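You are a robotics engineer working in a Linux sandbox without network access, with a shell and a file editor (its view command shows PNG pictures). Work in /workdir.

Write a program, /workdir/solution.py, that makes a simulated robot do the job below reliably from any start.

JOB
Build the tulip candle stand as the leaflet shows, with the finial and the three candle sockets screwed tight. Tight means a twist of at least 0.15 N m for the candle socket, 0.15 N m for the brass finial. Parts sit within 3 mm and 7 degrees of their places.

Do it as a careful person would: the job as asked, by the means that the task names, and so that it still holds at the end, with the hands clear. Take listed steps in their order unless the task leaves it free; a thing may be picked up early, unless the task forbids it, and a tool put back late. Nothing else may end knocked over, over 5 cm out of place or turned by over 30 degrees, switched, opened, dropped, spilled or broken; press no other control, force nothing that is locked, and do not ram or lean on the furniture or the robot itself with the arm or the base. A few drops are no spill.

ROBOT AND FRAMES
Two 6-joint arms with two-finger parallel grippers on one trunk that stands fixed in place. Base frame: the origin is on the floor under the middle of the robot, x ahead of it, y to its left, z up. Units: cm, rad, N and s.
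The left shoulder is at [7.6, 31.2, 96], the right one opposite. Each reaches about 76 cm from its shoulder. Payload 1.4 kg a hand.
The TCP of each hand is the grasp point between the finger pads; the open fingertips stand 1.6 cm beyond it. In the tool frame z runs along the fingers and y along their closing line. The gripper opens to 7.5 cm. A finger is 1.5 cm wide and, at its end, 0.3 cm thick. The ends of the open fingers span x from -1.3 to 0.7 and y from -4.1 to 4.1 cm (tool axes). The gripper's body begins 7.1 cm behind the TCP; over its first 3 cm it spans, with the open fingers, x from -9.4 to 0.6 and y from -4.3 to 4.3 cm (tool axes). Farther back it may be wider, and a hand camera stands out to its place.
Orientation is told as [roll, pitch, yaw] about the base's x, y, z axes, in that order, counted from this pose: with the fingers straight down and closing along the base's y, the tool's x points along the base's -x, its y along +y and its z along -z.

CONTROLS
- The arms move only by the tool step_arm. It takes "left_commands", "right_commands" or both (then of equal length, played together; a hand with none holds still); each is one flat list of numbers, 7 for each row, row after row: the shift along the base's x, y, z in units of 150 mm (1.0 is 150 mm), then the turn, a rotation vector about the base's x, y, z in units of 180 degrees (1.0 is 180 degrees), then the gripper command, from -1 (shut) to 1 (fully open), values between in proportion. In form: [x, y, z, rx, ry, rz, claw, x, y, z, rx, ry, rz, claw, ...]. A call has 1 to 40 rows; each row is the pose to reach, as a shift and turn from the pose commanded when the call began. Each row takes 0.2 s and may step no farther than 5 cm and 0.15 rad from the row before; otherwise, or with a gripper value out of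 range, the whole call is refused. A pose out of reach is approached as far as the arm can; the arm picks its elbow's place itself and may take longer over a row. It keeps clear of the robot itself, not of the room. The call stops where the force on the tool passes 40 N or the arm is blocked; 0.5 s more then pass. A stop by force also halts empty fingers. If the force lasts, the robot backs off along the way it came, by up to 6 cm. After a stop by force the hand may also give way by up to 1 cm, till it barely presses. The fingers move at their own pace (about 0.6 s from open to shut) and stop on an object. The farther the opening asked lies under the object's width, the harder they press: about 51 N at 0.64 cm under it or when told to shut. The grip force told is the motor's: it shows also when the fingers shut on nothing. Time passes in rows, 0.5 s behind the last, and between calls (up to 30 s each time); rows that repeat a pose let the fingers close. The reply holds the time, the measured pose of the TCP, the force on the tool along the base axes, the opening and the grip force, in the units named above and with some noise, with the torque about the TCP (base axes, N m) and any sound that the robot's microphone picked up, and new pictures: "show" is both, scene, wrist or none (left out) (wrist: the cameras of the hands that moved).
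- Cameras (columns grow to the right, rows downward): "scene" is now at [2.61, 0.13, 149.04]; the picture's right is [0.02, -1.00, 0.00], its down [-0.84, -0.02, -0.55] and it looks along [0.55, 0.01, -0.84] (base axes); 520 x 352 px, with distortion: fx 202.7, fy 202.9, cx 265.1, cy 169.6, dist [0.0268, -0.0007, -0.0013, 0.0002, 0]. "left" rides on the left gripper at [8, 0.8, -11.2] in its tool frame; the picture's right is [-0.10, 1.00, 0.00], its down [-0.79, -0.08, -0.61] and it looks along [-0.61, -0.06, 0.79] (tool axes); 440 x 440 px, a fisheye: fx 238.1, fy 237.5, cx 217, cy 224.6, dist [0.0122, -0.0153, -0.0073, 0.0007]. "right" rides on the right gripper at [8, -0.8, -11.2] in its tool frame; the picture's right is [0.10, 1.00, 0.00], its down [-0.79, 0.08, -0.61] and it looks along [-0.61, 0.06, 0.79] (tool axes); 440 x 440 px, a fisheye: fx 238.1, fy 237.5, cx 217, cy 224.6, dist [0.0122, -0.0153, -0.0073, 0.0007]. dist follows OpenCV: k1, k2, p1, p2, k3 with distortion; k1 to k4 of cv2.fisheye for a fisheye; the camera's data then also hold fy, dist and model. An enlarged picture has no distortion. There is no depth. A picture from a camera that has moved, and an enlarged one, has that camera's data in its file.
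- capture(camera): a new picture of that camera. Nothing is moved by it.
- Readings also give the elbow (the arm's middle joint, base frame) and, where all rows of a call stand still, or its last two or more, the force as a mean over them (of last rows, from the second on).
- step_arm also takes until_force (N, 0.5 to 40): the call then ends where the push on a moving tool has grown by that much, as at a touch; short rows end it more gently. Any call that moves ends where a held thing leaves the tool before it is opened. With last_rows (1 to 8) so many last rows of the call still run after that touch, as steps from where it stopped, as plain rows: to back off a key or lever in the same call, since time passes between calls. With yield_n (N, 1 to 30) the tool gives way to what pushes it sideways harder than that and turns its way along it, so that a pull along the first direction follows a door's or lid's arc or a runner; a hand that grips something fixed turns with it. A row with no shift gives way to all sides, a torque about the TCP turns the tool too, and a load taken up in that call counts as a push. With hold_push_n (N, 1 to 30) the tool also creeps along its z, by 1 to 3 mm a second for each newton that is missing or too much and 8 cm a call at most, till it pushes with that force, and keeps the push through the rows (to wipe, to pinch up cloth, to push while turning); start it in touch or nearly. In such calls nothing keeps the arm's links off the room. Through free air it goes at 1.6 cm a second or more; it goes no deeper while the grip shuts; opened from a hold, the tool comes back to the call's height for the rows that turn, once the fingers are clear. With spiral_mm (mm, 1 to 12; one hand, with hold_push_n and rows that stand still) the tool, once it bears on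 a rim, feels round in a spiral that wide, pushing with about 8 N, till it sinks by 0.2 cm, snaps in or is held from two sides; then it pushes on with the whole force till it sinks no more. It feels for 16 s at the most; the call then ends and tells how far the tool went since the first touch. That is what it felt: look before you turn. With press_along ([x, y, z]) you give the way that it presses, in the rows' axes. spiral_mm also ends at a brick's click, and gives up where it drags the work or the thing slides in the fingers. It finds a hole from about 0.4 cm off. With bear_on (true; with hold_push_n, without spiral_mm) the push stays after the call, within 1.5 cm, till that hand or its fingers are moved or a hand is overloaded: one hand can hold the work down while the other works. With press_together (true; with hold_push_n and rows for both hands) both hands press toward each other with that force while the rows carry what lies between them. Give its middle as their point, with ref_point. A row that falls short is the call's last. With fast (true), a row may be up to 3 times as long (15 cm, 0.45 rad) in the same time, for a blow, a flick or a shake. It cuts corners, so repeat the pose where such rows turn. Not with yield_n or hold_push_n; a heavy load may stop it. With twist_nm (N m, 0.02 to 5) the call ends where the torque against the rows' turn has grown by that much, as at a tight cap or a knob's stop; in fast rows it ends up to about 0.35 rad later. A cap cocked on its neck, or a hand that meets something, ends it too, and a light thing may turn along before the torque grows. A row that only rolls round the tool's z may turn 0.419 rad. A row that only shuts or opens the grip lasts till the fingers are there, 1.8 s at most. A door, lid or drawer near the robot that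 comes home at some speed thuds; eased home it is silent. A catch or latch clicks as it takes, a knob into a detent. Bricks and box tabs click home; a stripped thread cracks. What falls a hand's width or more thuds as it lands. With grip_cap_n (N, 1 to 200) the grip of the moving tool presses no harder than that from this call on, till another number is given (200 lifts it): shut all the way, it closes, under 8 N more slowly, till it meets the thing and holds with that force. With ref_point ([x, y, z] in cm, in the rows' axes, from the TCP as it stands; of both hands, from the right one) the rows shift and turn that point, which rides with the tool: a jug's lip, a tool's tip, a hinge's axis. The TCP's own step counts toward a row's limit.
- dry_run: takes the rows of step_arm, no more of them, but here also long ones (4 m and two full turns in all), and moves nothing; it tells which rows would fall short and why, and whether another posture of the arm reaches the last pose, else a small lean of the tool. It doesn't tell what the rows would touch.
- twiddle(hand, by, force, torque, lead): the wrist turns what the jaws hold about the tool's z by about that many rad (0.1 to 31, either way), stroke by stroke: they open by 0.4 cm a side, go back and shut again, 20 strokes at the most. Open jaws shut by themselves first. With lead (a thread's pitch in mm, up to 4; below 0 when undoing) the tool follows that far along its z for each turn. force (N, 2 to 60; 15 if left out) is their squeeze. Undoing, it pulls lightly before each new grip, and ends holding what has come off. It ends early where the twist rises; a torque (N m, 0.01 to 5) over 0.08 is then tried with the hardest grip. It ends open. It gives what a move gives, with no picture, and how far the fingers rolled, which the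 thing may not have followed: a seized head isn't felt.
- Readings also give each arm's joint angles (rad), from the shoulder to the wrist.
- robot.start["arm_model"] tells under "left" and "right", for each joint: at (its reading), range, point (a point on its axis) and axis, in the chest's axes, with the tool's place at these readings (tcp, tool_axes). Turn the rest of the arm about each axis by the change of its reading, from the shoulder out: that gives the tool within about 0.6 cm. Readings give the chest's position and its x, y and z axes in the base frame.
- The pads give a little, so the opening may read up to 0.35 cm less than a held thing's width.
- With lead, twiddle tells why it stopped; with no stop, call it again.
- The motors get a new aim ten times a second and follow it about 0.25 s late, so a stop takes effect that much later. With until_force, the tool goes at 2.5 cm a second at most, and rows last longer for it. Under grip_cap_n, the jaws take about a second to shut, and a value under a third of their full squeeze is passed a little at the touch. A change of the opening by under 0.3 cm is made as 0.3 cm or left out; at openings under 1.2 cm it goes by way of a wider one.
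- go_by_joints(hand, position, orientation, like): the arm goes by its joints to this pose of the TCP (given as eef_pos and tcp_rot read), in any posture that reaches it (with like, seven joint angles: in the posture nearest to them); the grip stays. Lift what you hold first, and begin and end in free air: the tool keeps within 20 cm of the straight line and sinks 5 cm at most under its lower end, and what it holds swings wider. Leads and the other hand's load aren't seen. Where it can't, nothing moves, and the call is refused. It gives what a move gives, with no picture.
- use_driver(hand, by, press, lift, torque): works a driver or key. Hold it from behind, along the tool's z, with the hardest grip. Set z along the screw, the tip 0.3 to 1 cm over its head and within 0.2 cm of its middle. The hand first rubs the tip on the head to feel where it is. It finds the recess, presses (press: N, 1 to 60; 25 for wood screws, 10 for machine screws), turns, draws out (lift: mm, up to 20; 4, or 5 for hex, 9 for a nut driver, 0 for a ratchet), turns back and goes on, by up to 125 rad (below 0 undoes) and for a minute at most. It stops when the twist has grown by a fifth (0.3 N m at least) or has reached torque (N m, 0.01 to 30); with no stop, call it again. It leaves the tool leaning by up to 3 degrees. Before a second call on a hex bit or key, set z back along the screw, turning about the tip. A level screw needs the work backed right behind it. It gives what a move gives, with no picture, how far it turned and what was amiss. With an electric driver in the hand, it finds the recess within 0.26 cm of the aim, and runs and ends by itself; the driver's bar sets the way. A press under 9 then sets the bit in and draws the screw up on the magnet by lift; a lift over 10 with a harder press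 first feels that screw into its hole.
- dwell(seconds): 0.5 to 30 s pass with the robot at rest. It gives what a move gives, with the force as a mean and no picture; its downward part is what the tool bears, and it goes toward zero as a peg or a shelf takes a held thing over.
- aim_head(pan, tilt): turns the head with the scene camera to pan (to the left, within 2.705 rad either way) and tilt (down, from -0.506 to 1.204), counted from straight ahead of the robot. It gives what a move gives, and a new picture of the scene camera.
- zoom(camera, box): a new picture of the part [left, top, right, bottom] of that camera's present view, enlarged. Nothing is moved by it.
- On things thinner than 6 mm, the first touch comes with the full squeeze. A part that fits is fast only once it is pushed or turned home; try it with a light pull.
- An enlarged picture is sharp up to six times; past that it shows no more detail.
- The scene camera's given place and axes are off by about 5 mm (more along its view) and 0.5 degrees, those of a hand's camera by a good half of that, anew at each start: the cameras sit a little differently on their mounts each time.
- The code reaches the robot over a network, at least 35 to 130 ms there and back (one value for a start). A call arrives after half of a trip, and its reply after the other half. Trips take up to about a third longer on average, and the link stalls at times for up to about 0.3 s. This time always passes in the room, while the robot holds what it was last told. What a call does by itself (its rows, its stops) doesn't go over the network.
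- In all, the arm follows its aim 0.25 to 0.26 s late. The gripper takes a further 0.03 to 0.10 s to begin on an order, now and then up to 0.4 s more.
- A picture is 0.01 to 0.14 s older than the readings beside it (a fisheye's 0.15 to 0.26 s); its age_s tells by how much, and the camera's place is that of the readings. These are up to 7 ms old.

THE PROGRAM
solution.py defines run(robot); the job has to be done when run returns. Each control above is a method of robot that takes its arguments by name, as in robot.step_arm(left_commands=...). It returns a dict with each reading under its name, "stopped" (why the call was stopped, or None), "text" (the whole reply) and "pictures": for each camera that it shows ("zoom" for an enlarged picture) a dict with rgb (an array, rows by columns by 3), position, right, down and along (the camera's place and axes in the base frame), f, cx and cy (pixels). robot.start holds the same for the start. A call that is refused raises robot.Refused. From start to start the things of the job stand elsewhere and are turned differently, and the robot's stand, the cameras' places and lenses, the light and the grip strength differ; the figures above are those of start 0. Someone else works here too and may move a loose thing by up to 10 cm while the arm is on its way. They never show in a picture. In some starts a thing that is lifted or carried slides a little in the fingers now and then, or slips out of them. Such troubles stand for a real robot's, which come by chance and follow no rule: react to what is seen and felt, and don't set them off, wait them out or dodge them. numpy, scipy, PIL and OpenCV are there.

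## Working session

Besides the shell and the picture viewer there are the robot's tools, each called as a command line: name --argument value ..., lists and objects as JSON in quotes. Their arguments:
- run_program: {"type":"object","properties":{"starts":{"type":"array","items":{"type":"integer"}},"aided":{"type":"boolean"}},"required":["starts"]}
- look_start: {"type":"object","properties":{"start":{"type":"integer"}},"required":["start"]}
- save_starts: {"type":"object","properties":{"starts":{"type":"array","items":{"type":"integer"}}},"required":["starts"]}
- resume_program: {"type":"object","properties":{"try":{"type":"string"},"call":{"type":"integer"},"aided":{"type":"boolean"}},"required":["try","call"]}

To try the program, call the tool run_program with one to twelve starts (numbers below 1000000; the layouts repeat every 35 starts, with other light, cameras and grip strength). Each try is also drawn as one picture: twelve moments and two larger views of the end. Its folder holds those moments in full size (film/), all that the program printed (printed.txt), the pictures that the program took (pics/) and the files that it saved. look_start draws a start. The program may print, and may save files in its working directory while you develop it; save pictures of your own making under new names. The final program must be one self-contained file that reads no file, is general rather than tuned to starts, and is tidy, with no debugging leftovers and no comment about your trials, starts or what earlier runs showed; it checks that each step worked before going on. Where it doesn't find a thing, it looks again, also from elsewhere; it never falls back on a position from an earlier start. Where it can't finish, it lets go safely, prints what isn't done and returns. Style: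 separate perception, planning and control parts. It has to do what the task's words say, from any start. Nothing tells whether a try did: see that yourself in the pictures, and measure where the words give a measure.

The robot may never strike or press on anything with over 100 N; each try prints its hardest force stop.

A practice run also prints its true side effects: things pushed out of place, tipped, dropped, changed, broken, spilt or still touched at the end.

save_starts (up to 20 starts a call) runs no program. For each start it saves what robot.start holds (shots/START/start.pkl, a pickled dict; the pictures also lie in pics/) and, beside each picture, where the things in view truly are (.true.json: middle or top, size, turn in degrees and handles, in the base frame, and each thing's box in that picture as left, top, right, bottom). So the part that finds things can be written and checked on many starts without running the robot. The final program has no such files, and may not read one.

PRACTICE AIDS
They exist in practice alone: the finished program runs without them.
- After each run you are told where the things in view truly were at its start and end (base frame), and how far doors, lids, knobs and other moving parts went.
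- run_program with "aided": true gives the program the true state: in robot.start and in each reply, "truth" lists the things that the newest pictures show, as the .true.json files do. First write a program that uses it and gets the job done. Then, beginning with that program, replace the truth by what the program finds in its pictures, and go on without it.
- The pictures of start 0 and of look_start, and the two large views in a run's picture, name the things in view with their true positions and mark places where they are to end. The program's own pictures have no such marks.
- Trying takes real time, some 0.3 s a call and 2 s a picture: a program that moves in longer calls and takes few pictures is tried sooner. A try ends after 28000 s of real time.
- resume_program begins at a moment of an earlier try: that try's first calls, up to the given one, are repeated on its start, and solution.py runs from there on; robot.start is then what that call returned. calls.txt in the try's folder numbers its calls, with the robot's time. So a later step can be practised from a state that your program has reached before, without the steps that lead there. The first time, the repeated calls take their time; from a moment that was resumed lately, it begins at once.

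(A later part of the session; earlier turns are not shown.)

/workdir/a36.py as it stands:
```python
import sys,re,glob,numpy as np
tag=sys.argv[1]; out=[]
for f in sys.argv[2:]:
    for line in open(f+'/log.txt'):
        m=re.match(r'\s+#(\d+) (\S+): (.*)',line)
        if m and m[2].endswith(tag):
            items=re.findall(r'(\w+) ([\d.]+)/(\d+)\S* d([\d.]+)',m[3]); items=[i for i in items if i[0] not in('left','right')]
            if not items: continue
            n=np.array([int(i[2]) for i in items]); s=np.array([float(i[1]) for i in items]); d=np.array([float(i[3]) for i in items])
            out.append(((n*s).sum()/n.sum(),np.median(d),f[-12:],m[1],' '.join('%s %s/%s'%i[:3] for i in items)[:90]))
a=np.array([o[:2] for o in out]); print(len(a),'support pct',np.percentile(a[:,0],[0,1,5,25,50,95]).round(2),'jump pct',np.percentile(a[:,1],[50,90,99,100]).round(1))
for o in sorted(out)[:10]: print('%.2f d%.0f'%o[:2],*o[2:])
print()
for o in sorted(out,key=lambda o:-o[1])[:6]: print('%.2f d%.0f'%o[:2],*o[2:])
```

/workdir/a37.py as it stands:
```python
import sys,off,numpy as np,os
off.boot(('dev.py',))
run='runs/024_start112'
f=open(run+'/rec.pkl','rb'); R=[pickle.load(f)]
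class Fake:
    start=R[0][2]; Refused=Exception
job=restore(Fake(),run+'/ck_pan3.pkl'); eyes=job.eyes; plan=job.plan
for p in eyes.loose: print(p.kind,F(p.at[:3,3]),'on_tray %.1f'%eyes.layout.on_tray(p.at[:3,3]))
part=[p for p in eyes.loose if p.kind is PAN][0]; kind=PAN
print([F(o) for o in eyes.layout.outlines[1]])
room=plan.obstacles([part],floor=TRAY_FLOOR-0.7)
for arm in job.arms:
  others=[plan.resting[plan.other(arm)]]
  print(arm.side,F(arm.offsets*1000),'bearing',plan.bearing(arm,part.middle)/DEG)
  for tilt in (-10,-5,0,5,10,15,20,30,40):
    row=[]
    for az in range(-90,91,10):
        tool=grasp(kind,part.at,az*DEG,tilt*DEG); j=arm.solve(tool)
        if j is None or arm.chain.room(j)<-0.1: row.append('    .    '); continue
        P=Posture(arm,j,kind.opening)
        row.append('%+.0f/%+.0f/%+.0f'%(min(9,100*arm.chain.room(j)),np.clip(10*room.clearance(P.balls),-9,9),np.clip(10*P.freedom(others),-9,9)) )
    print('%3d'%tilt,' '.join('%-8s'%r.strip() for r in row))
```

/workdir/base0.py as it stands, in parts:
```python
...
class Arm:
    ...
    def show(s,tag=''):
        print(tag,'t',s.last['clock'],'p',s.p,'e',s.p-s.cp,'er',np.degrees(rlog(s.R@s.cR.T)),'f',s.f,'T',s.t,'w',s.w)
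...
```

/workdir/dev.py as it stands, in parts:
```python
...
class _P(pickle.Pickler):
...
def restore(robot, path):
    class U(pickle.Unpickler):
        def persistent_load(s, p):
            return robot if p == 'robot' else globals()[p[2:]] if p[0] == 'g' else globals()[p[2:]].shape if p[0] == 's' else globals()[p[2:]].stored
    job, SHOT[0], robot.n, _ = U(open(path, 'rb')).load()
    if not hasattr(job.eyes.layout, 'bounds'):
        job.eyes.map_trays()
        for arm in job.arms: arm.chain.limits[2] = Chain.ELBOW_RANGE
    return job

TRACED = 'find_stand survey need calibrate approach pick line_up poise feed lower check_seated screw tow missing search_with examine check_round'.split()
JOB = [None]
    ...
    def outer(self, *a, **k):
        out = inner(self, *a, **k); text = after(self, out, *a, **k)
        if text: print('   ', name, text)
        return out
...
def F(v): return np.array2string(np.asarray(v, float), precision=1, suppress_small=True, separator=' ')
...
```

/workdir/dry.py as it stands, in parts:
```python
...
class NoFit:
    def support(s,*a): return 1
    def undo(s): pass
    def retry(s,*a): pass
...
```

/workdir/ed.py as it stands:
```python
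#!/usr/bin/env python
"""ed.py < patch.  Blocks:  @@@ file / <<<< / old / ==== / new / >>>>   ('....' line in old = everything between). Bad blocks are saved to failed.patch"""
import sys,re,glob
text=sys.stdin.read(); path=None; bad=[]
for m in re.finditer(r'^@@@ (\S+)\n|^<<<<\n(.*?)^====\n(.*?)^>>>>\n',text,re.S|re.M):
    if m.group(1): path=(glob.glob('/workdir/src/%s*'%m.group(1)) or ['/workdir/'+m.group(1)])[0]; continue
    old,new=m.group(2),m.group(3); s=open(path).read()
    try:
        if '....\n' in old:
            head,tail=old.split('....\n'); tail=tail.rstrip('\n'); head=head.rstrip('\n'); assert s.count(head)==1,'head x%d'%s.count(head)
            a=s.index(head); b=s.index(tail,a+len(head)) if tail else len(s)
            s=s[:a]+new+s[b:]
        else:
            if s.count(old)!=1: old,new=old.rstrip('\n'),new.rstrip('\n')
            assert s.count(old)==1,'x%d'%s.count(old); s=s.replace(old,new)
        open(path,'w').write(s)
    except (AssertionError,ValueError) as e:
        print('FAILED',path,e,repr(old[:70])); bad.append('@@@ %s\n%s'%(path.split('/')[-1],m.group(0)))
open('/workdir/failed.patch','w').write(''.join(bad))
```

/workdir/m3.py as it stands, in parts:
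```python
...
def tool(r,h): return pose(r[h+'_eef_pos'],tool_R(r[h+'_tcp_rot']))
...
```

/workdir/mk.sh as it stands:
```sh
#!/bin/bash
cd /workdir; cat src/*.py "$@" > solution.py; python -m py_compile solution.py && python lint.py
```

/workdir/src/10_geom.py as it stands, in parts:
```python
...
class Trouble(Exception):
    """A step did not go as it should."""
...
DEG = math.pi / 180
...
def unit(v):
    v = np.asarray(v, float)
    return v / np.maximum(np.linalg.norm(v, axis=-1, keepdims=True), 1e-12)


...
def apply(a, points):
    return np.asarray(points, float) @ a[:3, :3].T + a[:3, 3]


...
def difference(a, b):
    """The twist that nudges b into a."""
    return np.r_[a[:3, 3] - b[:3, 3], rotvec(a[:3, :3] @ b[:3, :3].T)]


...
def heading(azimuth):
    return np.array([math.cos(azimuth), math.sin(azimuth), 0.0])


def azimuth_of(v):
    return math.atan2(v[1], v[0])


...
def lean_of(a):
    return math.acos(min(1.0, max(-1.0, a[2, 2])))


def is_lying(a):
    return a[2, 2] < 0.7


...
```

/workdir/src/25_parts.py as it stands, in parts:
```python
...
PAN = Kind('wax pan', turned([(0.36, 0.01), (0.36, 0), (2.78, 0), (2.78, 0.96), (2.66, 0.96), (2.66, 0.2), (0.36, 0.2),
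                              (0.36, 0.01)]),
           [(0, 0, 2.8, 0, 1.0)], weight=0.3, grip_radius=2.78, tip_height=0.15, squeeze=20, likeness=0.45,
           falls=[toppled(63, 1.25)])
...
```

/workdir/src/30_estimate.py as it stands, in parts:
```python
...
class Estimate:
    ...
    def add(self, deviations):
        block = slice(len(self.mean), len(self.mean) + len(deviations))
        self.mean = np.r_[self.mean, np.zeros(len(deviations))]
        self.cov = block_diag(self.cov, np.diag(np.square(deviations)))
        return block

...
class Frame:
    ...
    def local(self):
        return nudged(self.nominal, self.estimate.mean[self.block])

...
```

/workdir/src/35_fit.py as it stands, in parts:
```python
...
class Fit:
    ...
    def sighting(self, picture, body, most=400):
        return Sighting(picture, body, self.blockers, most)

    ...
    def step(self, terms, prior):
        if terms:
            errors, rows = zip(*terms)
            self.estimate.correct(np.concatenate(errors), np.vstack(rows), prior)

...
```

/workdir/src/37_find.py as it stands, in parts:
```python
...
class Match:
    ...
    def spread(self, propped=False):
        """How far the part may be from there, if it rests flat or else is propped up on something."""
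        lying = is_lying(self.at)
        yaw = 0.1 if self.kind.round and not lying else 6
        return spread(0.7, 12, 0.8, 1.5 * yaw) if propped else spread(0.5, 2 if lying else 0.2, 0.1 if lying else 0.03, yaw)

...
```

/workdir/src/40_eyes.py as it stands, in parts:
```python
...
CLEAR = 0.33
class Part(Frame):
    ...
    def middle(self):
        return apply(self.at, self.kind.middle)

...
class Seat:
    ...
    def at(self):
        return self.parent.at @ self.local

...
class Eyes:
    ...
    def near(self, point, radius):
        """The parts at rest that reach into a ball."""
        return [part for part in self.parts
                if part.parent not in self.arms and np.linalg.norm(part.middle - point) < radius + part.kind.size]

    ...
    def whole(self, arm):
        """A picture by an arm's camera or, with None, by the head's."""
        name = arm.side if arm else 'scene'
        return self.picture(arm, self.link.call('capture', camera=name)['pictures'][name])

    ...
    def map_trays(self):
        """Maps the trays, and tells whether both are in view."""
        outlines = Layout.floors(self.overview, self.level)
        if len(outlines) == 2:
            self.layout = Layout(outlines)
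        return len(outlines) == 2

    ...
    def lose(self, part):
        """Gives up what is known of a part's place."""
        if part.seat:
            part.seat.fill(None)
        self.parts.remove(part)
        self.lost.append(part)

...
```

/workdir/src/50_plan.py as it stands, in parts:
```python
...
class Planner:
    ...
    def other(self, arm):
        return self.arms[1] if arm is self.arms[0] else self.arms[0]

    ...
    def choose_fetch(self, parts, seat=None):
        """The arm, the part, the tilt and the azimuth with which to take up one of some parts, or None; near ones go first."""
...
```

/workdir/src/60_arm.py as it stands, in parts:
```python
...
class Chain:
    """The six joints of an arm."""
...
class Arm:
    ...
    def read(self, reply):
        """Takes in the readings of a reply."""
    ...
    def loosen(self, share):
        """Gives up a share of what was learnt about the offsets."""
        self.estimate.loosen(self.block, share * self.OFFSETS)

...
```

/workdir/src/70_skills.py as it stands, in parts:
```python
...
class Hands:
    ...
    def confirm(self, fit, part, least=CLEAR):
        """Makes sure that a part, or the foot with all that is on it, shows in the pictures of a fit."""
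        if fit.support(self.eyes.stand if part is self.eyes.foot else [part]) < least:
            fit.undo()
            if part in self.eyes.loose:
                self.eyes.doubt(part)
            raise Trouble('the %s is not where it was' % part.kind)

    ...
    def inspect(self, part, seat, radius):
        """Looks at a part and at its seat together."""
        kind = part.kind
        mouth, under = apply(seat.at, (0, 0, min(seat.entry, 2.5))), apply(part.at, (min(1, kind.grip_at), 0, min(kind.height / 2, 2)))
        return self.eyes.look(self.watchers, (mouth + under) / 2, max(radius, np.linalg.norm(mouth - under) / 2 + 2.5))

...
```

```bash
cd /workdir && cat src/10_geom.py && cat lint.py dry.py
```

```text
import math
from contextlib import suppress
from functools import cached_property, lru_cache
from itertools import combinations, product

import cv2
import numpy as np
from scipy.linalg import block_diag
from scipy.optimize import linear_sum_assignment
from scipy.spatial import ConvexHull
from scipy.spatial.distance import cdist
from scipy.spatial.transform import Rotation


class Trouble(Exception):
    """A step did not go as it should."""


class NoWay(Trouble):
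    """A move cannot be planned."""


class Stop(Trouble):
    """The robot ended a move early, for the reason given."""


# =====================================================================================
# Geometry (centimetres and radians; a pose is a 4 x 4 matrix)
# =====================================================================================

X, Y, Z = np.eye(3)
DEG = math.pi / 180
FINGERS_DOWN = np.diag([-1.0, 1.0, -1.0])


def unit(v):
    v = np.asarray(v, float)
    return v / np.maximum(np.linalg.norm(v, axis=-1, keepdims=True), 1e-12)


def rot(vector):
    return cv2.Rodrigues(np.array(vector, float))[0]


def rotvec(matrix):
    return Rotation.from_matrix(matrix).as_rotvec()


def square_up(matrix):
    left, _, right = np.linalg.svd(matrix)
    return left @ right


def pose(position=(0, 0, 0), axes=None):
    out = np.eye(4)
    out[:3, 3] = position
    if axes is not None:
        out[:3, :3] = axes
    return out


def upright(position, yaw=0.0):
    return pose(position, rot(Z * yaw))


def inv(a):
    return pose(-a[:3, :3].T @ a[:3, 3], a[:3, :3].T)


def apply(a, points):
    return np.asarray(points, float) @ a[:3, :3].T + a[:3, 3]


def shifted(a, shift):
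    return pose(a[:3, 3] + shift, a[:3, :3])


def nudged(a, twist):
    """The pose shifted by twist[:3] and turned about its own origin by twist[3:]."""
    return pose(a[:3, 3] + twist[:3], rot(twist[3:]) @ a[:3, :3])


def difference(a, b):
    """The twist that nudges b into a."""
    return np.r_[a[:3, 3] - b[:3, 3], rotvec(a[:3, :3] @ b[:3, :3].T)]


def between(a, b, share):
    return nudged(a, share * difference(b, a))


def lever(arm):
    """Carries a twist about one point over to a point that lies arm away from it."""
    out = np.eye(6)
    out[:3, 3:] = [[0, arm[2], -arm[1]], [-arm[2], 0, arm[0]], [arm[1], -arm[0], 0]]
    return out


def both(axes):
    """Turns the two halves of a twist."""
    out = np.zeros((6, 6))
    out[:3, :3] = out[3:, 3:] = axes
    return out


def turned_about(a, point, angle):
    """The pose turned about the vertical through a point."""
    return upright(point, angle) @ pose(-np.asarray(point)) @ a


def turn_between(a, b):
    """The shortest rotation that takes direction a to direction b."""
    axis = np.cross(a, b)
    return rot(unit(axis) * math.atan2(np.linalg.norm(axis), np.dot(a, b)))


def heading(azimuth):
    return np.array([math.cos(azimuth), math.sin(azimuth), 0.0])


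def azimuth_of(v):
    return math.atan2(v[1], v[0])


def wrap(angle, period=2 * math.pi):
    return (angle + period / 2) % period - period / 2


def ramp(values, low, high):
    return np.clip((values - low) / (high - low), 0, 1)


def box_gaps(beyond):
    """Distances from a box, from how far points lie beyond its faces along the last axis."""
    return np.linalg.norm(np.maximum(beyond, 0), axis=-1) + np.minimum(beyond.max(axis=-1), 0)


def lean_of(a):
    return math.acos(min(1.0, max(-1.0, a[2, 2])))


def is_lying(a):
    return a[2, 2] < 0.7


def pointing(azimuth, tilt):
    """Tool axes with the closing line level and the fingers tilted from straight down toward an azimuth."""
    return rot(Z * azimuth) @ rot(-Y * tilt) @ FINGERS_DOWN


def attitude(tool):
    """The azimuth and the tilt in which a tool is pointing."""
    return azimuth_of(tool[:3, 1]) - math.pi / 2, math.pi - lean_of(tool)


def eased(count):
    t = np.arange(1, count + 1) / count
    return t * t * (3 - 2 * t)


def line(start, goal, stride=1.5):
    """Tool poses, one a row, along a straight way that begins and ends gently."""
    twist = difference(goal, start)
    count = math.ceil(1.5 * max(np.linalg.norm(twist[:3]) / stride, np.linalg.norm(twist[3:]) / 0.08) + 0.5)
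    return [nudged(start, share * twist) for share in eased(count)]

"finds undefined global names and unknown attributes in solution.py"
import ast,builtins,sys,symtable
src=open('/workdir/solution.py').read(); tree=ast.parse(src)
top=symtable.symtable(src,'s','exec'); known={s.get_name() for s in top.get_symbols() if s.is_assigned() or s.is_imported() or s.is_namespace()}|set(dir(builtins))
used=set()
def walk(t):
    for s in t.get_symbols():
        if s.is_referenced() and (s.is_global() or t is top):
            used.add(s.get_name())
            if s.get_name() not in known: print('undefined',s.get_name(),'in',t.get_name())
    for c in t.get_children(): walk(c)
walk(top)
print('unused globals',sorted(known-set(dir(builtins))-used-{'run'}))
attrs={n.attr for n in ast.walk(tree) if isinstance(n,ast.Attribute) and isinstance(n.ctx,ast.Load)}
defs={f.name for c in tree.body if isinstance(c,ast.ClassDef) for f in c.body if isinstance(f,ast.FunctionDef)}
sets={n.attr for n in ast.walk(tree) if isinstance(n,ast.Attribute) and isinstance(n.ctx,ast.Store)}|{n.id for c in tree.body if isinstance(c,ast.ClassDef) for a in c.body if isinstance(a,ast.Assign) for n in ast.walk(a) if isinstance(n,ast.Name)}
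print('unused members',sorted(x for x in (defs|sets)-attrs if not x.startswith('__')))
import numpy as np,cv2,math,os,time,pickle,traceback
lib=set().union(*map(dir,(np,np.linalg,np.ndarray,cv2,math,list,dict,str,set,os,time,pickle,traceback,sys,sys.stdout)))
print('unknown attrs',sorted(attrs-defs-sets-lib))
print('long lines',sum(len(l)>130 for l in src.splitlines()))
"kinematic dry run of the whole job on recorded surveys: dry.py DX RUN..."
from off import *; boot(())
import os,time,traceback
def head(path,n=8):
    f=open(path,'rb'); R=[pickle.load(f) for _ in range(n)]
    for _,_,r in R:
        for p in (r.get('pictures') or {}).values():
            if isinstance(p['rgb'],bytes): p['rgb']=cv2.imdecode(np.frombuffer(p['rgb'],np.uint8),1)
    return R
class Fake:
    Refused=ValueError
    def __init__(s,R,z): s.R=R; s.start=R[0][2]; s.z=z
    def go_by_joints(s,**k): return s.R[1 if k['hand']=='left' else 2][2]
    def aim_head(s,**k): return s.R[3][2]
    def zoom(s,**k): return s.R[s.z.pop(0)][2]
class NoFit:
    def support(s,*a): return 1
    def undo(s): pass
    def retry(s,*a): pass
    def promising(s,*a): pass
J=[None]; LOW=[]
def follow(arm,track,*a,**k):
    plan=J[0].plan; others=[plan.posture(plan.other(arm))]
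    fr=min(plan.posture(arm,j).freedom(others) for j in track[::2]+track[-1:])
    if fr<0: LOW.append('%s:%.1f'%('>'.join(f.name for f in traceback.extract_stack()[-4:-1]),fr))
    arm.joints=arm.aim=track[-1]; arm.cached=(None,None); arm.force=arm.torque=np.zeros(3); ROWS[0]+=len(track)
ROWS=[0]
def grip(arm,opening,squeeze=None): arm.opening=arm.width=min(opening,7.5)
def clasp(h,arm,kind,sq): arm.opening=0; arm.width=2*kind.grip_radius-0.08
def feed(h,arm,seat,az): arm.move(holding_at(arm.held,seat,0,az))
def screw(h,arm,seat):
    _,tilt,first,angle=h.plan.choose_stroke(arm,seat)
    if tilt is None: raise Trouble('no room to turn')
    NOTE.append('%s t%d a%d'%(arm.side[0],tilt/DEG+.5,angle/DEG+.5))
    h.swing(arm,seat,first,tilt); h.turn(arm,seat,angle); h.swing(arm,seat,first-angle/2,max(tilt,20*DEG))
NOTE=[]
dx=float(sys.argv[1]); saved={c:dict(c.__dict__) for c in (Eyes,Arm,Hands,Planner)}
for run in sys.argv[2:]:
    for c,d in saved.items():
        for k,v in d.items():
            if callable(v) or isinstance(v,staticmethod): setattr(c,k,v)
    R=head('/workdir/runs/014_start%s/rec.pkl'%run); job=J[0]=Job(Fake(R,[5,4,6])); eyes=job.eyes; t=time.time(); LOW.clear(); NOTE.clear(); ROWS[0]=0
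    job.look_round()
    for th in [t for r in R for t in r[2].get('truth',[])]:
        c=np.array(th['centre']); p=next((p for p in eyes.lost if p.kind.name.split()[-1]==th['name'].split()[-1] and p.kind.round),None)
        if p and min(np.linalg.norm(q.at[:2,3]-c[:2]) for q in eyes.parts)>3:
            p.put(eyes.table,pose((c[0],c[1],0.6)),np.zeros(6)); eyes.lost.remove(p); eyes.parts.append(p)
    print(run,'lost',[p.kind for p in eyes.lost],'nearest x %.1f'%(dx+min(p.at[0,3] for p in eyes.loose)),'%.0f s'%(time.time()-t))
    for p in eyes.parts: p.nominal[0,3]+=dx
    eyes.layout=Layout([c+(dx,0) for c in eyes.layout.outlines])
    Arm.follow=follow; Arm.grip=grip; Arm.settle=lambda a,g,*k: a.move(g); Arm.slacken=lambda a,g: a.move(g)
    Hands.clasp=clasp; Hands.feed=Hands.lower=feed; Hands.screw=screw
    for n in 'whole zoom check_round remember survey search_with map_trays'.split(): setattr(Eyes,n,lambda *a,**k:None)
    Eyes.fit=Eyes.look=lambda *a,**k:NoFit(); Eyes.missing=lambda s:[]
    def wrapw(*a,_w=Planner.way_to_watch):
        v=_w(*a)
        if v is None: NOTE.append('NOWATCH')
        return v
    Planner.way_to_watch=wrapw
    def wrapf(s,parts,seat=None,_w=Planner.choose_fetch):
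        v=_w(s,parts,seat)
        if v is None or abs(v[2]/DEG-30)>1: NOTE.append('%s:%s'%(parts and parts[0].kind,v and '%s%d'%(v[0].side[0],v[2]/DEG+.5)))
        return v
    Planner.choose_fetch=wrapf
    def wrapr(s,arm,goal,_w=Planner.route):
        try: return _w(s,arm,goal)
        except Trouble:
            np.set_printoptions(precision=1,suppress=True); oth=[s.posture(s.other(arm))]; room=s.obstacles([arm.held],floor=1.5)
            print('   route fail','>'.join(f.name for f in traceback.extract_stack()[-5:-1]),arm.side,arm.held,'other',s.other(arm).at[:3,3])
            for j in np.linspace(arm.joints,arm.solve(goal),7):
                P=s.posture(arm,j); print('      ',P.at[:3,3],np.array(attitude(P.at))/DEG,'room %.2f self %.1f other %.1f clear %.1f'%(arm.chain.room(j),P.freedom([]),P.freedom(oth),room.clearance(P.balls)),'hand-inner %.1f'%apart(P.hand,P.inner),np.round(j,2).tolist())
            raise
    Planner.route=wrapr
    job.look_round=lambda:None; job.ATTEMPTS=2
    for a in job.arms: follow(a,[a.chain.inverse(job.plan.rest_pose(a))])
    try: job.build()
    except Trouble as e: print('GAVE UP',e)
    job.finish(); print('   %.0f s rows %d'%(time.time()-t,ROWS[0]),NOTE,LOW,flush=True)
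```

```bash
cd /workdir && cat src/20_shape.py; python a36.py screw runs/024_start* | head -12; grep -h " screw: " runs/024_start*/log.txt | grep -oE "(socket|finial) 0\.[0-9]+/[0-9]{3}" | awk '{split($2,a,"/"); h[int(a[1]*20)]++} END{for(k=0;k<20;k++) if(h[k]) printf "%.2f:%d ",k/20,h[k]}'
```

```text
# =====================================================================================
# Perception: shapes, with the edges that they show and the sight lines that they block
# =====================================================================================

class Shape:
    """A rigid body made of turned surfaces and convex blocks."""

    def __init__(self, spacing=0.15, error=0.03):
        self.spacing, self.error = spacing, error
        self.cones = []
        self.blocks = []
        self.creases = []
        self.flanks = []
        self.reach, self.packed = 0.0, None

    def lathe(self, profile, at=None, smooth=(), silent=(), colour=0):
        """A surface turned about z from (radius, height) points, with the material on their left.

        Corners listed in smooth show an edge only as an outline; faces listed in silent show none.
        """
        at = np.eye(4) if at is None else at
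        profile = np.asarray(profile, float)
        self.reach = max(self.reach, np.linalg.norm(at[:3, 3]) + np.linalg.norm(profile, axis=1).max())
        step = unit(np.diff(profile, axis=0))
        normals = np.c_[step[:, 1], -step[:, 0]]
        for i, ((r0, z0), (r1, z1)) in enumerate(zip(profile[:-1], profile[1:])):
            self.cones.append(np.r_[at[:3, 3], at[:3, 2], r0, z0, r1, z1])
            if abs(z1 - z0) > 0.1 and normals[i, 0] > 0 and i not in silent:
                count = max(1, round(math.hypot(r1 - r0, z1 - z0) / self.spacing))
                for t in (np.arange(count) + 0.5) / count:
                    self.flanks.append(np.r_[at[:3, 3], at[:3, 2], r0 + t * (r1 - r0), z0 + t * (z1 - z0),
                                             normals[i], colour])
        for i in range(1, len(profile) - 1):
            radius, height = profile[i]
            if radius < 0.05 or (i in silent and i - 1 in silent):
                continue
            count = max(12, round(2 * math.pi * radius / self.spacing))
            angle = np.arange(count) * 2 * math.pi / count
            out = np.outer(np.cos(angle), at[:3, 0]) + np.outer(np.sin(angle), at[:3, 1])
            up = at[:3, 2]
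            self.creases.append(np.c_[at[:3, 3] + radius * out + height * up, np.cross(up, out),
                                      normals[i - 1, 0] * out + normals[i - 1, 1] * up,
                                      normals[i, 0] * out + normals[i, 1] * up,
                                      np.full(count, i not in smooth), np.full(count, colour)])
        return self

    def tube(self, path, radius):
        """A bent rod through the given points."""
        path = np.asarray(path, float)
        for a, b in zip(path[:-1], path[1:]):
            self.lathe([(radius, 0), (radius, np.linalg.norm(b - a))], pose(a, turn_between(Z, unit(b - a))))
        return self

    def block(self, corners, at=None, edges=True, colour=0):
        """A convex block from its corners."""
        corners = np.asarray(corners, float) if at is None else apply(at, corners)
        self.reach = max(self.reach, np.linalg.norm(corners, axis=1).max())
        planes = ConvexHull(corners).equations
        _, first = np.unique(np.round(planes, 4) + 0.0, axis=0, return_index=True)
        planes = planes[np.sort(first)]
        self.blocks.append(planes)
        if edges:
            on = np.abs(corners @ planes[:, :3].T + planes[:, 3]) < 1e-3
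            for i in range(len(corners)):
                for j in range(i):
                    faces = np.flatnonzero(on[i] & on[j])
                    if len(faces) == 2:
                        self.edge(corners[i], corners[j], *planes[faces, :3], colour=colour)
        return self

    def box(self, x, y, z, at=None, edges=True, colour=0):
        return self.block([(a, b, c) for a in x for b in y for c in z], at, edges, colour)

    def edge(self, a, b, normal_a, normal_b, colour=0, crease=True):
        """A straight edge between two faces; unless it is a crease it shows only as an outline."""
        count = max(1, round(np.linalg.norm(b - a) / self.spacing))
        t = (np.arange(count) + 0.5) / count
        self.creases.append(np.c_[a + np.outer(t, b - a),
                                  np.tile(np.r_[unit(b - a), normal_a, normal_b, crease, colour], (count, 1))])
        return self

    def pack(self):
        if self.packed is None:
            most = max([len(b) for b in self.blocks], default=1)
            blocks = np.array([np.vstack([b] + [b[:1]] * (most - len(b))) for b in self.blocks]).reshape(-1, most, 4)
            creases = np.vstack(self.creases) if self.creases else np.zeros((0, 14))
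            self.packed = np.array(self.cones).reshape(-1, 10), blocks, creases, np.array(self.flanks).reshape(-1, 11)
        return self.packed

    def edges(self, eye):
        """Edge points as seen from eye: place, tangent, outward normal, is outline, can show, colour."""
        _, _, creases, flanks = self.pack()
        view = unit(eye - creases[:, :3])
        facing_a, facing_b = (np.sum(view * creases[:, k:k + 3], axis=1) for k in (6, 9))
        outline = facing_a * facing_b < 0
        shows = outline | ((creases[:, 12] > 0) & (facing_a > 0) & (facing_b > 0))
        parts = [(creases[:, :3], creases[:, 3:6], unit(creases[:, 6:9] + creases[:, 9:12]), outline, shows,
                  creases[:, 13])]
        origin, axis = flanks[:, :3], flanks[:, 3:6]
        radius, height, n_out, n_up = (flanks[:, k, None] for k in range(6, 10))
        eye_up = np.sum((eye - origin) * axis, axis=1, keepdims=True)
        across = eye - origin - eye_up * axis
        distance = np.maximum(np.linalg.norm(across, axis=1, keepdims=True), 1e-9)
        cosine = (radius - n_up / n_out * (eye_up - height)) / distance
        exists = np.abs(cosine[:, 0]) < 0.98
        cosine = np.clip(cosine, -1, 1)
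        for side in (1, -1):
            out = (cosine * across + side * np.sqrt(1 - cosine ** 2) * np.cross(axis, across)) / distance
            parts.append((origin + radius * out + height * axis, n_out * axis - n_up * out,
                          n_out * out + n_up * axis, exists, exists, flanks[:, 10]))
        return [np.concatenate(column) for column in zip(*parts)]

    def hides(self, eye, points):
        """Which of the points this shape hides from eye."""
        cones, blocks, _, _ = self.pack()
        rays = points - eye
        hidden = np.zeros(len(points), bool)
        nearest = eye + rays * np.clip(-rays @ eye / np.sum(rays * rays, axis=1), 0, 1)[:, None]
        if not np.any(np.linalg.norm(nearest, axis=1) < self.reach):
            return hidden
        with np.errstate(divide='ignore', invalid='ignore'):
            if len(cones):
                offset, axis = eye - cones[:, :3], cones[:, 3:6]
                r0, z0, r1, z1 = cones[:, 6:].T
                eye_up, ray_up = np.sum(offset * axis, axis=1), rays @ axis.T
                aa = np.sum(rays * rays, axis=1)[:, None] - ray_up ** 2
                ab = rays @ offset.T - ray_up * eye_up
                bb = np.sum(offset * offset, axis=1) - eye_up ** 2
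                flat = np.abs(z1 - z0) < 1e-3
                t = (z0 - eye_up) / ray_up
                square = aa * t * t + 2 * ab * t + bb
                hit = flat & (t > 0) & (t < 1) & ((square - r0 ** 2) * (square - r1 ** 2) < 0)
                slope = (r1 - r0) / np.where(flat, 1, z1 - z0)
                base = r0 + slope * (eye_up - z0)
                a, b, c = aa - (slope * ray_up) ** 2, ab - base * slope * ray_up, bb - base ** 2
                root = np.sqrt(b * b - a * c)
                for t in ((root - b) / a, (-root - b) / a):
                    height = eye_up + t * ray_up
                    hit |= ~flat & (t > 0) & (t < 1) & ((height - z0) * (height - z1) < 0)
                hidden |= hit.any(axis=1)
            if len(blocks):
                rate = np.einsum('bfk,nk->nbf', blocks[:, :, :3], rays)
                t = -(blocks[:, :, :3] @ eye + blocks[:, :, 3]) / rate
                enters = np.where(rate < 0, t, 0).max(axis=2)
                leaves = np.where(rate >= 0, t, 1).min(axis=2)
                hidden |= (enters < np.minimum(leaves, 1)).any(axis=1)
        return hidden

188 support pct [0.43 0.46 0.52 0.57 0.61 0.69] jump pct [1.  2.3 3.5 4.3]
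0.43 d2 024_start114 137 foot 0.40/321 branch 0.37/67 socket 0.50/133 pan 0.46/256
0.45 d1 024_start117 139 foot 0.16/36 branch 0.78/77 pan 0.51/263 socket 0.27/165
0.46 d2 024_start114 136 foot 0.42/321 branch 0.51/63 socket 0.47/148 pan 0.49/268
0.46 d1 024_start108 134 foot 0.40/323 branch 0.53/72 pan 0.42/257 socket 0.67/135
0.49 d2 024_start120 122 foot 0.62/23 branch 0.77/56 pan 0.50/270 socket 0.36/163
0.51 d2 024_start114 135 foot 0.52/331 branch 0.55/66 socket 0.50/164 pan 0.49/272
0.51 d1 024_start115 130 foot 0.63/22 branch 0.68/64 pan 0.58/271 socket 0.31/159
0.51 d2 024_start115 143 foot 0.41/319 branch 0.50/64 pan 0.56/254 socket 0.67/135
0.52 d1 024_start115 131 foot 0.67/25 branch 0.67/71 pan 0.57/267 socket 0.33/159
0.52 d1 024_start120 124 foot 0.35/30 branch 0.69/70 pan 0.53/263 socket 0.45/165

0.25:1 0.30:4 0.35:2 0.40:1 0.45:5 0.50:4 0.55:24 0.60:27 0.65:43 0.70:8 0.75:1 
```

```bash
cd /workdir && ./ed.py <<'E'
@@@ 20_
<<<<
    def lathe(self, profile, at=None, smooth=(), silent=(), colour=0):
====
    def lathe(self, profile, at=None, smooth=()):
>>>>
<<<<
        Corners listed in smooth show an edge only as an outline; faces listed in silent show none.
====
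        Corners listed in smooth show an edge only as an outline.
>>>>
<<<<
normals[i, 0] > 0 and i not in silent:
====
normals[i, 0] > 0:
>>>>
<<<<
z0 + t * (z1 - z0),
                                             normals[i], colour])
====
z0 + t * (z1 - z0), normals[i]])
>>>>
<<<<
            if radius < 0.05 or (i in silent and i - 1 in silent):
====
            if radius < 0.05:
>>>>
<<<<
                                      normals[i, 0] * out + normals[i, 1] * up,
                                      np.full(count, i not in smooth), np.full(count, colour)])
====
                                      normals[i, 0] * out + normals[i, 1] * up, np.full(count, i not in smooth)])
>>>>
<<<<
    def block(self, corners, at=None, edges=True, colour=0):
====
    def block(self, corners, at=None, edges=True):
>>>>
<<<<
*planes[faces, :3], colour=colour)
====
*planes[faces, :3])
>>>>
<<<<
    def box(self, x, y, z, at=None, edges=True, colour=0):
        return self.block([(a, b, c) for a in x for b in y for c in z], at, edges, colour)

    def edge(self, a, b, normal_a, normal_b, colour=0, crease=True):
====
    def box(self, x, y, z, at=None, edges=True):
        return self.block(list(product(x, y, z)), at, edges)

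    def edge(self, a, b, normal_a, normal_b, crease=True):
>>>>
<<<<
        self.creases.append(np.c_[a + np.outer(t, b - a),
                                  np.tile(np.r_[unit(b - a), normal_a, normal_b, crease, colour], (count, 1))])
====
        rest = np.r_[unit(b - a), normal_a, normal_b, crease]
        self.creases.append(np.c_[a + np.outer(t, b - a), np.tile(rest, (count, 1))])
>>>>
<<<<
    def pack(self):
....
        view = unit(
====
    @cached_property
    def packed(self):
        """The cones, blocks, creases and flanks of the finished shape, as arrays."""
        most = max([len(b) for b in self.blocks], default=1)
        blocks = np.array([np.vstack([b] + [b[:1]] * (most - len(b))) for b in self.blocks]).reshape(-1, most, 4)
        return np.array(self.cones).reshape(-1, 10), blocks, np.vstack(self.creases), np.array(self.flanks).reshape(-1, 10)

    def edges(self, eye):
        """Edge points as seen from eye: place, tangent, outward normal, is outline, can show."""
        _, _, creases, flanks = self.packed
>>>>
<<<<
outline, shows,
                  creases[:, 13])]
====
outline, shows)]
>>>>
<<<<
exists, exists, flanks[:, 10]))
====
exists, exists))
>>>>
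<<<<
        cones, blocks, _, _ = self.pack()
====
        cones, blocks, _, _ = self.packed
>>>>
<<<<
        self.cones = []
....

    def lathe(
====
        self.cones, self.blocks, self.creases, self.flanks = [], [], [], []
        self.reach = 0.0
>>>>
@@@ 35_
<<<<
outline, shows, colour = 
====
outline, shows = 
>>>>
<<<<
        self.points, self.pixels = points[index], pixels
        self.outline, self.colour = outline[index], colour[index]
====
        self.points, self.pixels, self.outline = points[index], pixels, outline[index]
>>>>
@@@ 10_
<<<<
def line(start, goal, stride=1.5):
    """Tool poses, one a row, along a straight way that begins and ends gently."""
    twist = difference(goal, start)
    count = math.ceil(1.5 * max(np.linalg.norm(twist[:3]) / stride, np.linalg.norm(twist[3:]) / 0.08) + 0.5)
====
def line(start, goal, stride=1.5, sweep=0.0):
    """Tool poses, one a row, along a straight way that begins and ends gently; a joint may turn by sweep on it."""
    twist = difference(goal, start)
    count = math.ceil(1.5 * max(np.linalg.norm(twist[:3]) / stride, max(np.linalg.norm(twist[3:]), sweep) / 0.08) + 0.5)
>>>>
@@@ 40_
<<<<
    def turn_head(self, pan, tilt):
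====
    def overlook(self, arm, parts):
        """Fits parts to all that an arm's camera sees; if they fit badly it tries a new picture, as the arm may have swung."""
        fit = self.fit([self.whole(arm)], [arm, *parts])
        if parts and fit.support(parts) < 0.44:
            fit.undo()
            arm.loosen(0.3)
            fit = self.fit([self.whole(arm)], [arm, *parts])
        return fit

    def turn_head(self, pan, tilt):
>>>>
<<<<
    def doubted(self, thing):
....
    def trust(
====
    def doubted(self, thing):
        """Those notes that concern the place where a part or a match is."""
        return [doubt for doubt in self.doubts if doubt.kind is thing.kind and is_lying(doubt.at) == is_lying(thing.at)
                and np.linalg.norm((doubt.at - thing.at)[:2, 3]) < 1.5]

>>>>
<<<<
        self.doubts.append((part.kind, part.at))
====
        self.doubts.append(SimpleNamespace(kind=part.kind, at=part.at))
>>>>
<<<<
0.6 ** self.doubted(match)
====
0.6 ** len(self.doubted(match))
>>>>
<<<<
            reasons = self.doubted(part) + 
====
            reasons = len(self.doubted(part)) + 
>>>>
<<<<
        if support <= CLEAR:
            self.doubt(part)
            self.lose(part)

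    def find_stand(
====
        if support <= CLEAR:
            self.doubt(part)
            self.lose(part)
        elif support > 0.5:
            self.doubts = [doubt for doubt in self.doubts if doubt not in self.doubted(part)]

    def find_stand(
>>>>
<<<<
        picture = self.whole(arm)
        parts = [part for part in self.near(point, 14) if part in self.loose]
        fit = self.fit([picture], [arm, *parts])
        sightings = [fit.sighting(picture, part) for part in parts if not self.doubted(part)]
====
        parts = [part for part in self.near(point, 14) if part in self.loose]
        fit = self.overlook(arm, parts)
        sightings = [fit.sighting(fit.pictures[0], part) for part in parts if not self.doubted(part)]
>>>>
<<<<
            raise Trouble('the %s is not where it was' % gone[0].kind)
====
            raise Trouble('the %s is not where it was' % gone[0].kind)
        if fit.support(parts) < CLEAR:
            fit.undo()
            raise Trouble('the parts round the %s hand are not seen clearly' % arm.side)
>>>>
<<<<
class Eyes:
====
class Doubt:
    """A note that a part was not seen where and as it had seemed to be."""

    def __init__(self, part):
        self.kind, self.at = part.kind, part.at

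    def concerns(self, thing):
        """Whether a part or a match is of that kind, and rests in that place and in that way."""
        alike = self.kind is thing.kind and is_lying(self.at) == is_lying(thing.at)
        return alike and np.linalg.norm((self.at - thing.at)[:2, 3]) < 1.5


class Eyes:
>>>>
<<<<
    def doubt(self, part):
....
    def trust(
====
    def doubt(self, part):
        self.doubts.append(Doubt(part))

    def doubted(self, thing):
        """How many doubts there are about a part or a match."""
        return sum(doubt.concerns(thing) for doubt in self.doubts)

>>>>
<<<<
0.6 ** len(self.doubted(match))
====
0.6 ** self.doubted(match)
>>>>
<<<<
            reasons = len(self.doubted(part)) + 
====
            reasons = self.doubted(part) + 
>>>>
<<<<
 if doubt not in self.doubted(part)]
====
 if not doubt.concerns(part)]
>>>>
@@@ 50_
<<<<
TILTS = np.array([30, 35, 25, 40, 20, 45, 15, 10]) * DEG
====
TILTS = np.array([30, 35, 25, 40, 20, 45, 15, 10, 5, 0, -5]) * DEG
>>>>
<<<<
        track = arm.track(line(start, vias[0], 2.5)) if np.abs(difference(vias[0], start)).max() > 0.1 else []
====
        track = []
        if np.abs(difference(vias[0], start)).max() > 0.1:
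            track += arm.track(line(start, vias[0], 2.5, np.abs(first - arm.joints).max()))
>>>>
<<<<
line(vias[1], goal, 2.0)]
====
line(vias[1], goal, 2.0, np.abs(end - last).max())]
>>>>
@@@ 60_
<<<<
        self.block = estimate.add(self.OFFSETS)
====
        self.block, self.proven = estimate.add(self.OFFSETS), np.zeros(6)
>>>>
<<<<
    @property
    def offsets(self):
====
    def fall_back(self):
        """Goes back, with little trust, to the offsets with which a step last worked."""
        self.estimate.restart(self.block, 0.5 * self.OFFSETS, value=self.proven)

    @property
    def offsets(self):
>>>>
@@@ 30_
<<<<
    def restart(self, block, deviations, rows=None):
        """Makes a block zero: a new unknown, or one that follows from the others by rows."""
====
    def restart(self, block, deviations, rows=None, value=0):
        """Gives a block a value: as a new unknown, or as one that follows from the others by rows."""
>>>>
<<<<
        self.mean[block] = 0
====
        self.mean[block] = value
>>>>
@@@ 70_
<<<<
        eyes.fit([eyes.whole(arm)], [arm, *(part for part in eyes.loose if np.linalg.norm(part.middle[:2] - tray) < 20)])
====
        eyes.overlook(arm, [part for part in eyes.loose if np.linalg.norm(part.middle[:2] - tray) < 20])
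>>>>
<<<<
eyes.fit([eyes.whole(arm)], [arm, foot]), foot)
====
eyes.overlook(arm, [foot]), foot)
>>>>
<<<<
        eyes.fit([eyes.whole(arm)], [arm, *(other for other in eyes.near(centre, 15) if not other.rivals)])
====
        eyes.overlook(arm, [other for other in eyes.near(centre, 15) if not other.rivals])
>>>>
<<<<
                part.loosen(spread(0.02, 0.3, 0.15, 0))
                self.eyes.foot.loosen(spread(0.08, 0, 0, 0.7))
                self.confirm(self.inspect(part, seat, 5), part, 0.25)
====
                self.review_thread(seat)
>>>>
<<<<
    def screw(self, arm, seat):
====
    def review_thread(self, seat):
        """Looks how far down its thread a part has got."""
        part, last = seat.part, seat.part.local[:3, 3]
        part.loosen(spread(0.02, 0.3, 0.15, 0))
        self.eyes.foot.loosen(spread(0.08, 0, 0, 0.7))
        fit = self.inspect(part, seat, 5)
        if fit.support([part]) < 0.5:
            fit.retry(part, [np.r_[apply(seat.local, height * Z) - last, 0, 0, 0] for height in (0, 0.3, 0.6, 0.9)])
        self.confirm(fit, part, 0.25)

    def screw(self, arm, seat):
>>>>
@@@ 80_
<<<<
                return step(*arguments)
====
                step(*arguments)
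                for arm in self.arms:
                    arm.proven = arm.offsets
                return
>>>>
<<<<
                arm.loosen(0.3)
====
                arm.fall_back()
>>>>
E
./mk.sh dev.py; grep -n "attitude" src/*.py | cut -c1-150
```

```text
unused globals ['COUNT', 'REC', 'os', 'things', 'time']
unused members ['last', 'np', 'persistent_id']
unknown attrs ['apply', 'as_euler', 'as_matrix', 'as_rotvec', 'default_rng', 'equations', 'from_euler', 'from_matrix', 'from_rotvec', 'fromarray', 'laplace', 'uniform']
long lines 22
src/10_geom.py:151:def attitude(tool):
src/50_plan.py:40:        there = there @ upright((0, 0, 0), azimuth - attitude(there @ inv(part.local))[0])
src/50_plan.py:171:        back, least = -heading(attitude(start)[0]), min(0.0, self.posture(arm).freedom(others))
src/50_plan.py:282:            turn = wrap(attitude(tool)[0] - self.bearing(arm, tool[:3, 3]))
src/50_plan.py:341:        resting = rot(-Z * attitude(resting)[0]) @ resting[:3, :3]
src/70_skills.py:298:        now, leaning = attitude(arm.at)
```

```bash
cd /workdir && ./ed.py <<'E'
@@@ 10_
<<<<
    return azimuth_of(tool[:3, 1]) - math.pi / 2, math.pi - lean_of(tool)
====
    azimuth = azimuth_of(tool[:3, 1]) - math.pi / 2
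    return azimuth, math.atan2(tool[:3, 2] @ heading(azimuth), -tool[2, 2])
>>>>
@@@ 60_
<<<<
        self.block, self.proven = estimate.add(self.OFFSETS), np.zeros(6)
====
        self.block, self.proven = estimate.add(self.OFFSETS), (np.zeros(6), self.OFFSETS)
>>>>
<<<<
    def fall_back(self):
....
    @property
    def offsets(self):
====
    def approve(self):
        """Notes the offsets, and their deviations, with which a step has worked."""
        self.proven = self.offsets, np.sqrt(np.diag(self.estimate.cov)[self.block])

    def fall_back(self):
        """Goes back to the offsets with which a step last worked, and trusts them less."""
        offsets, deviations = self.proven
        self.estimate.restart(self.block, np.hypot(deviations, 0.3 * self.OFFSETS), value=offsets)

>>>>
@@@ 80_
<<<<
                    arm.proven = arm.offsets
====
                    arm.approve()
>>>>
E
python - <<'E'
import re
s=open('/workdir/dev.py').read()
s=s.replace("""    if not hasattr(job.eyes.layout, 'bounds'):
        job.eyes.map_trays()
        for arm in job.arms: arm.chain.limits[2] = Chain.ELBOW_RANGE
""","""    if not hasattr(job.arms[0], 'proven'):
        job.eyes.doubts = []
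        for arm in job.arms: arm.approve(); arm.shapes = {}
""")
s=s.replace("TRACED = 'find_stand","TRACED = 'review_thread find_stand")
open('/workdir/dev.py','w').write(s)
E
./mk.sh dev.py; timeout 500 python dry.py 0 7 2 2>&1 | grep -v "^      \|route fail" | cut -c1-400; cat > a38.py <<'E'
exec(open('a37.py').read().split("part=[p")[0])
seat=[s for s in job.seats[PAN] if not s.done][0]
print(F(seat.at[:3,3])); t=time.time(); plan.choose_fetch([p for p in eyes.loose if p.kind is PAN],seat); print(time.time()-t)
plan.choose_fetch([p for p in eyes.loose if p.kind is PAN])
E
python a38.py | tail -4
```

```text
unused globals ['COUNT', 'REC', 'os', 'things', 'time']
unused members ['last', 'np', 'persistent_id']
unknown attrs ['apply', 'as_euler', 'as_matrix', 'as_rotvec', 'default_rng', 'equations', 'from_euler', 'from_matrix', 'from_rotvec', 'fromarray', 'laplace', 'uniform']
long lines 22
7 lost [] nearest x 26.3 8 s
The candle stand is built.
   52 s rows 4057 ['l t5 a180', 'r t5 a180', 'r t5 a180', 'l t5 a180'] []
2 lost [] nearest x 40.8 10 s
The candle stand is built.
   45 s rows 3610 ['branch:l40', 'branch:l35', 'l t20 a140', 'r t35 a140', 'r t30 a140', 'r t5 a180', 'candle:l40', 'glass:r35', 'glass:r35'] []
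[20.5 -5.9 88.1]
    choose_fetch right at [ 25.9 -31.1  74.5] tilt 0 az 29
2.249356746673584
    choose_fetch right at [ 25.9 -31.1  74.5] tilt -4 az 10
```

View /workdir/runs/024_start115/film.png

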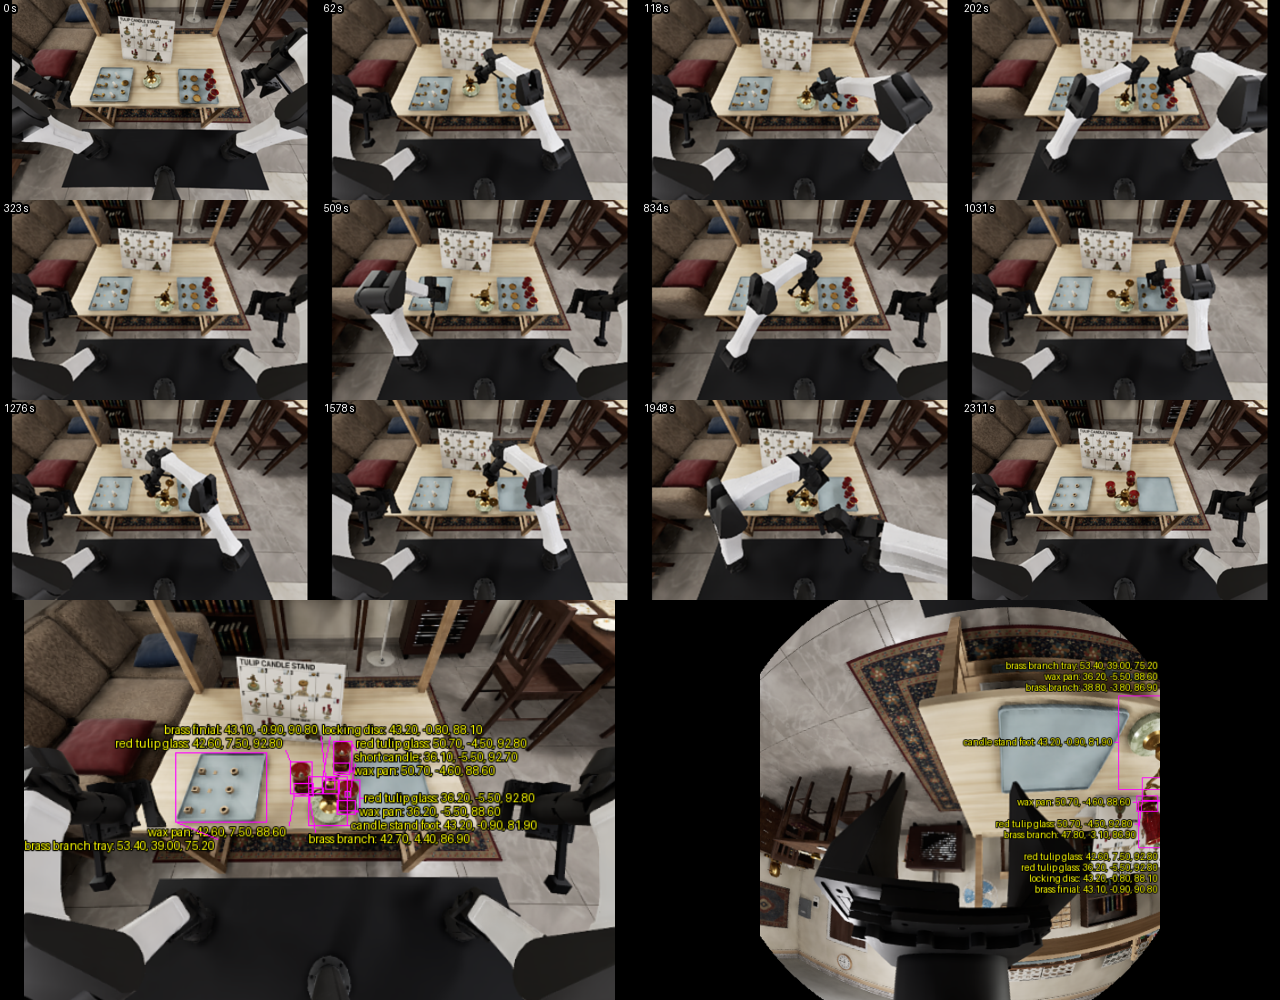

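```bash
cd /workdir; rm -rf old/src_025; cp -r src old/src_025; df -h /workdir | tail -1; du -sh runs
```

```text
/dev/vda        252G  9.9G   72G  13% /
8.3G	runs
```

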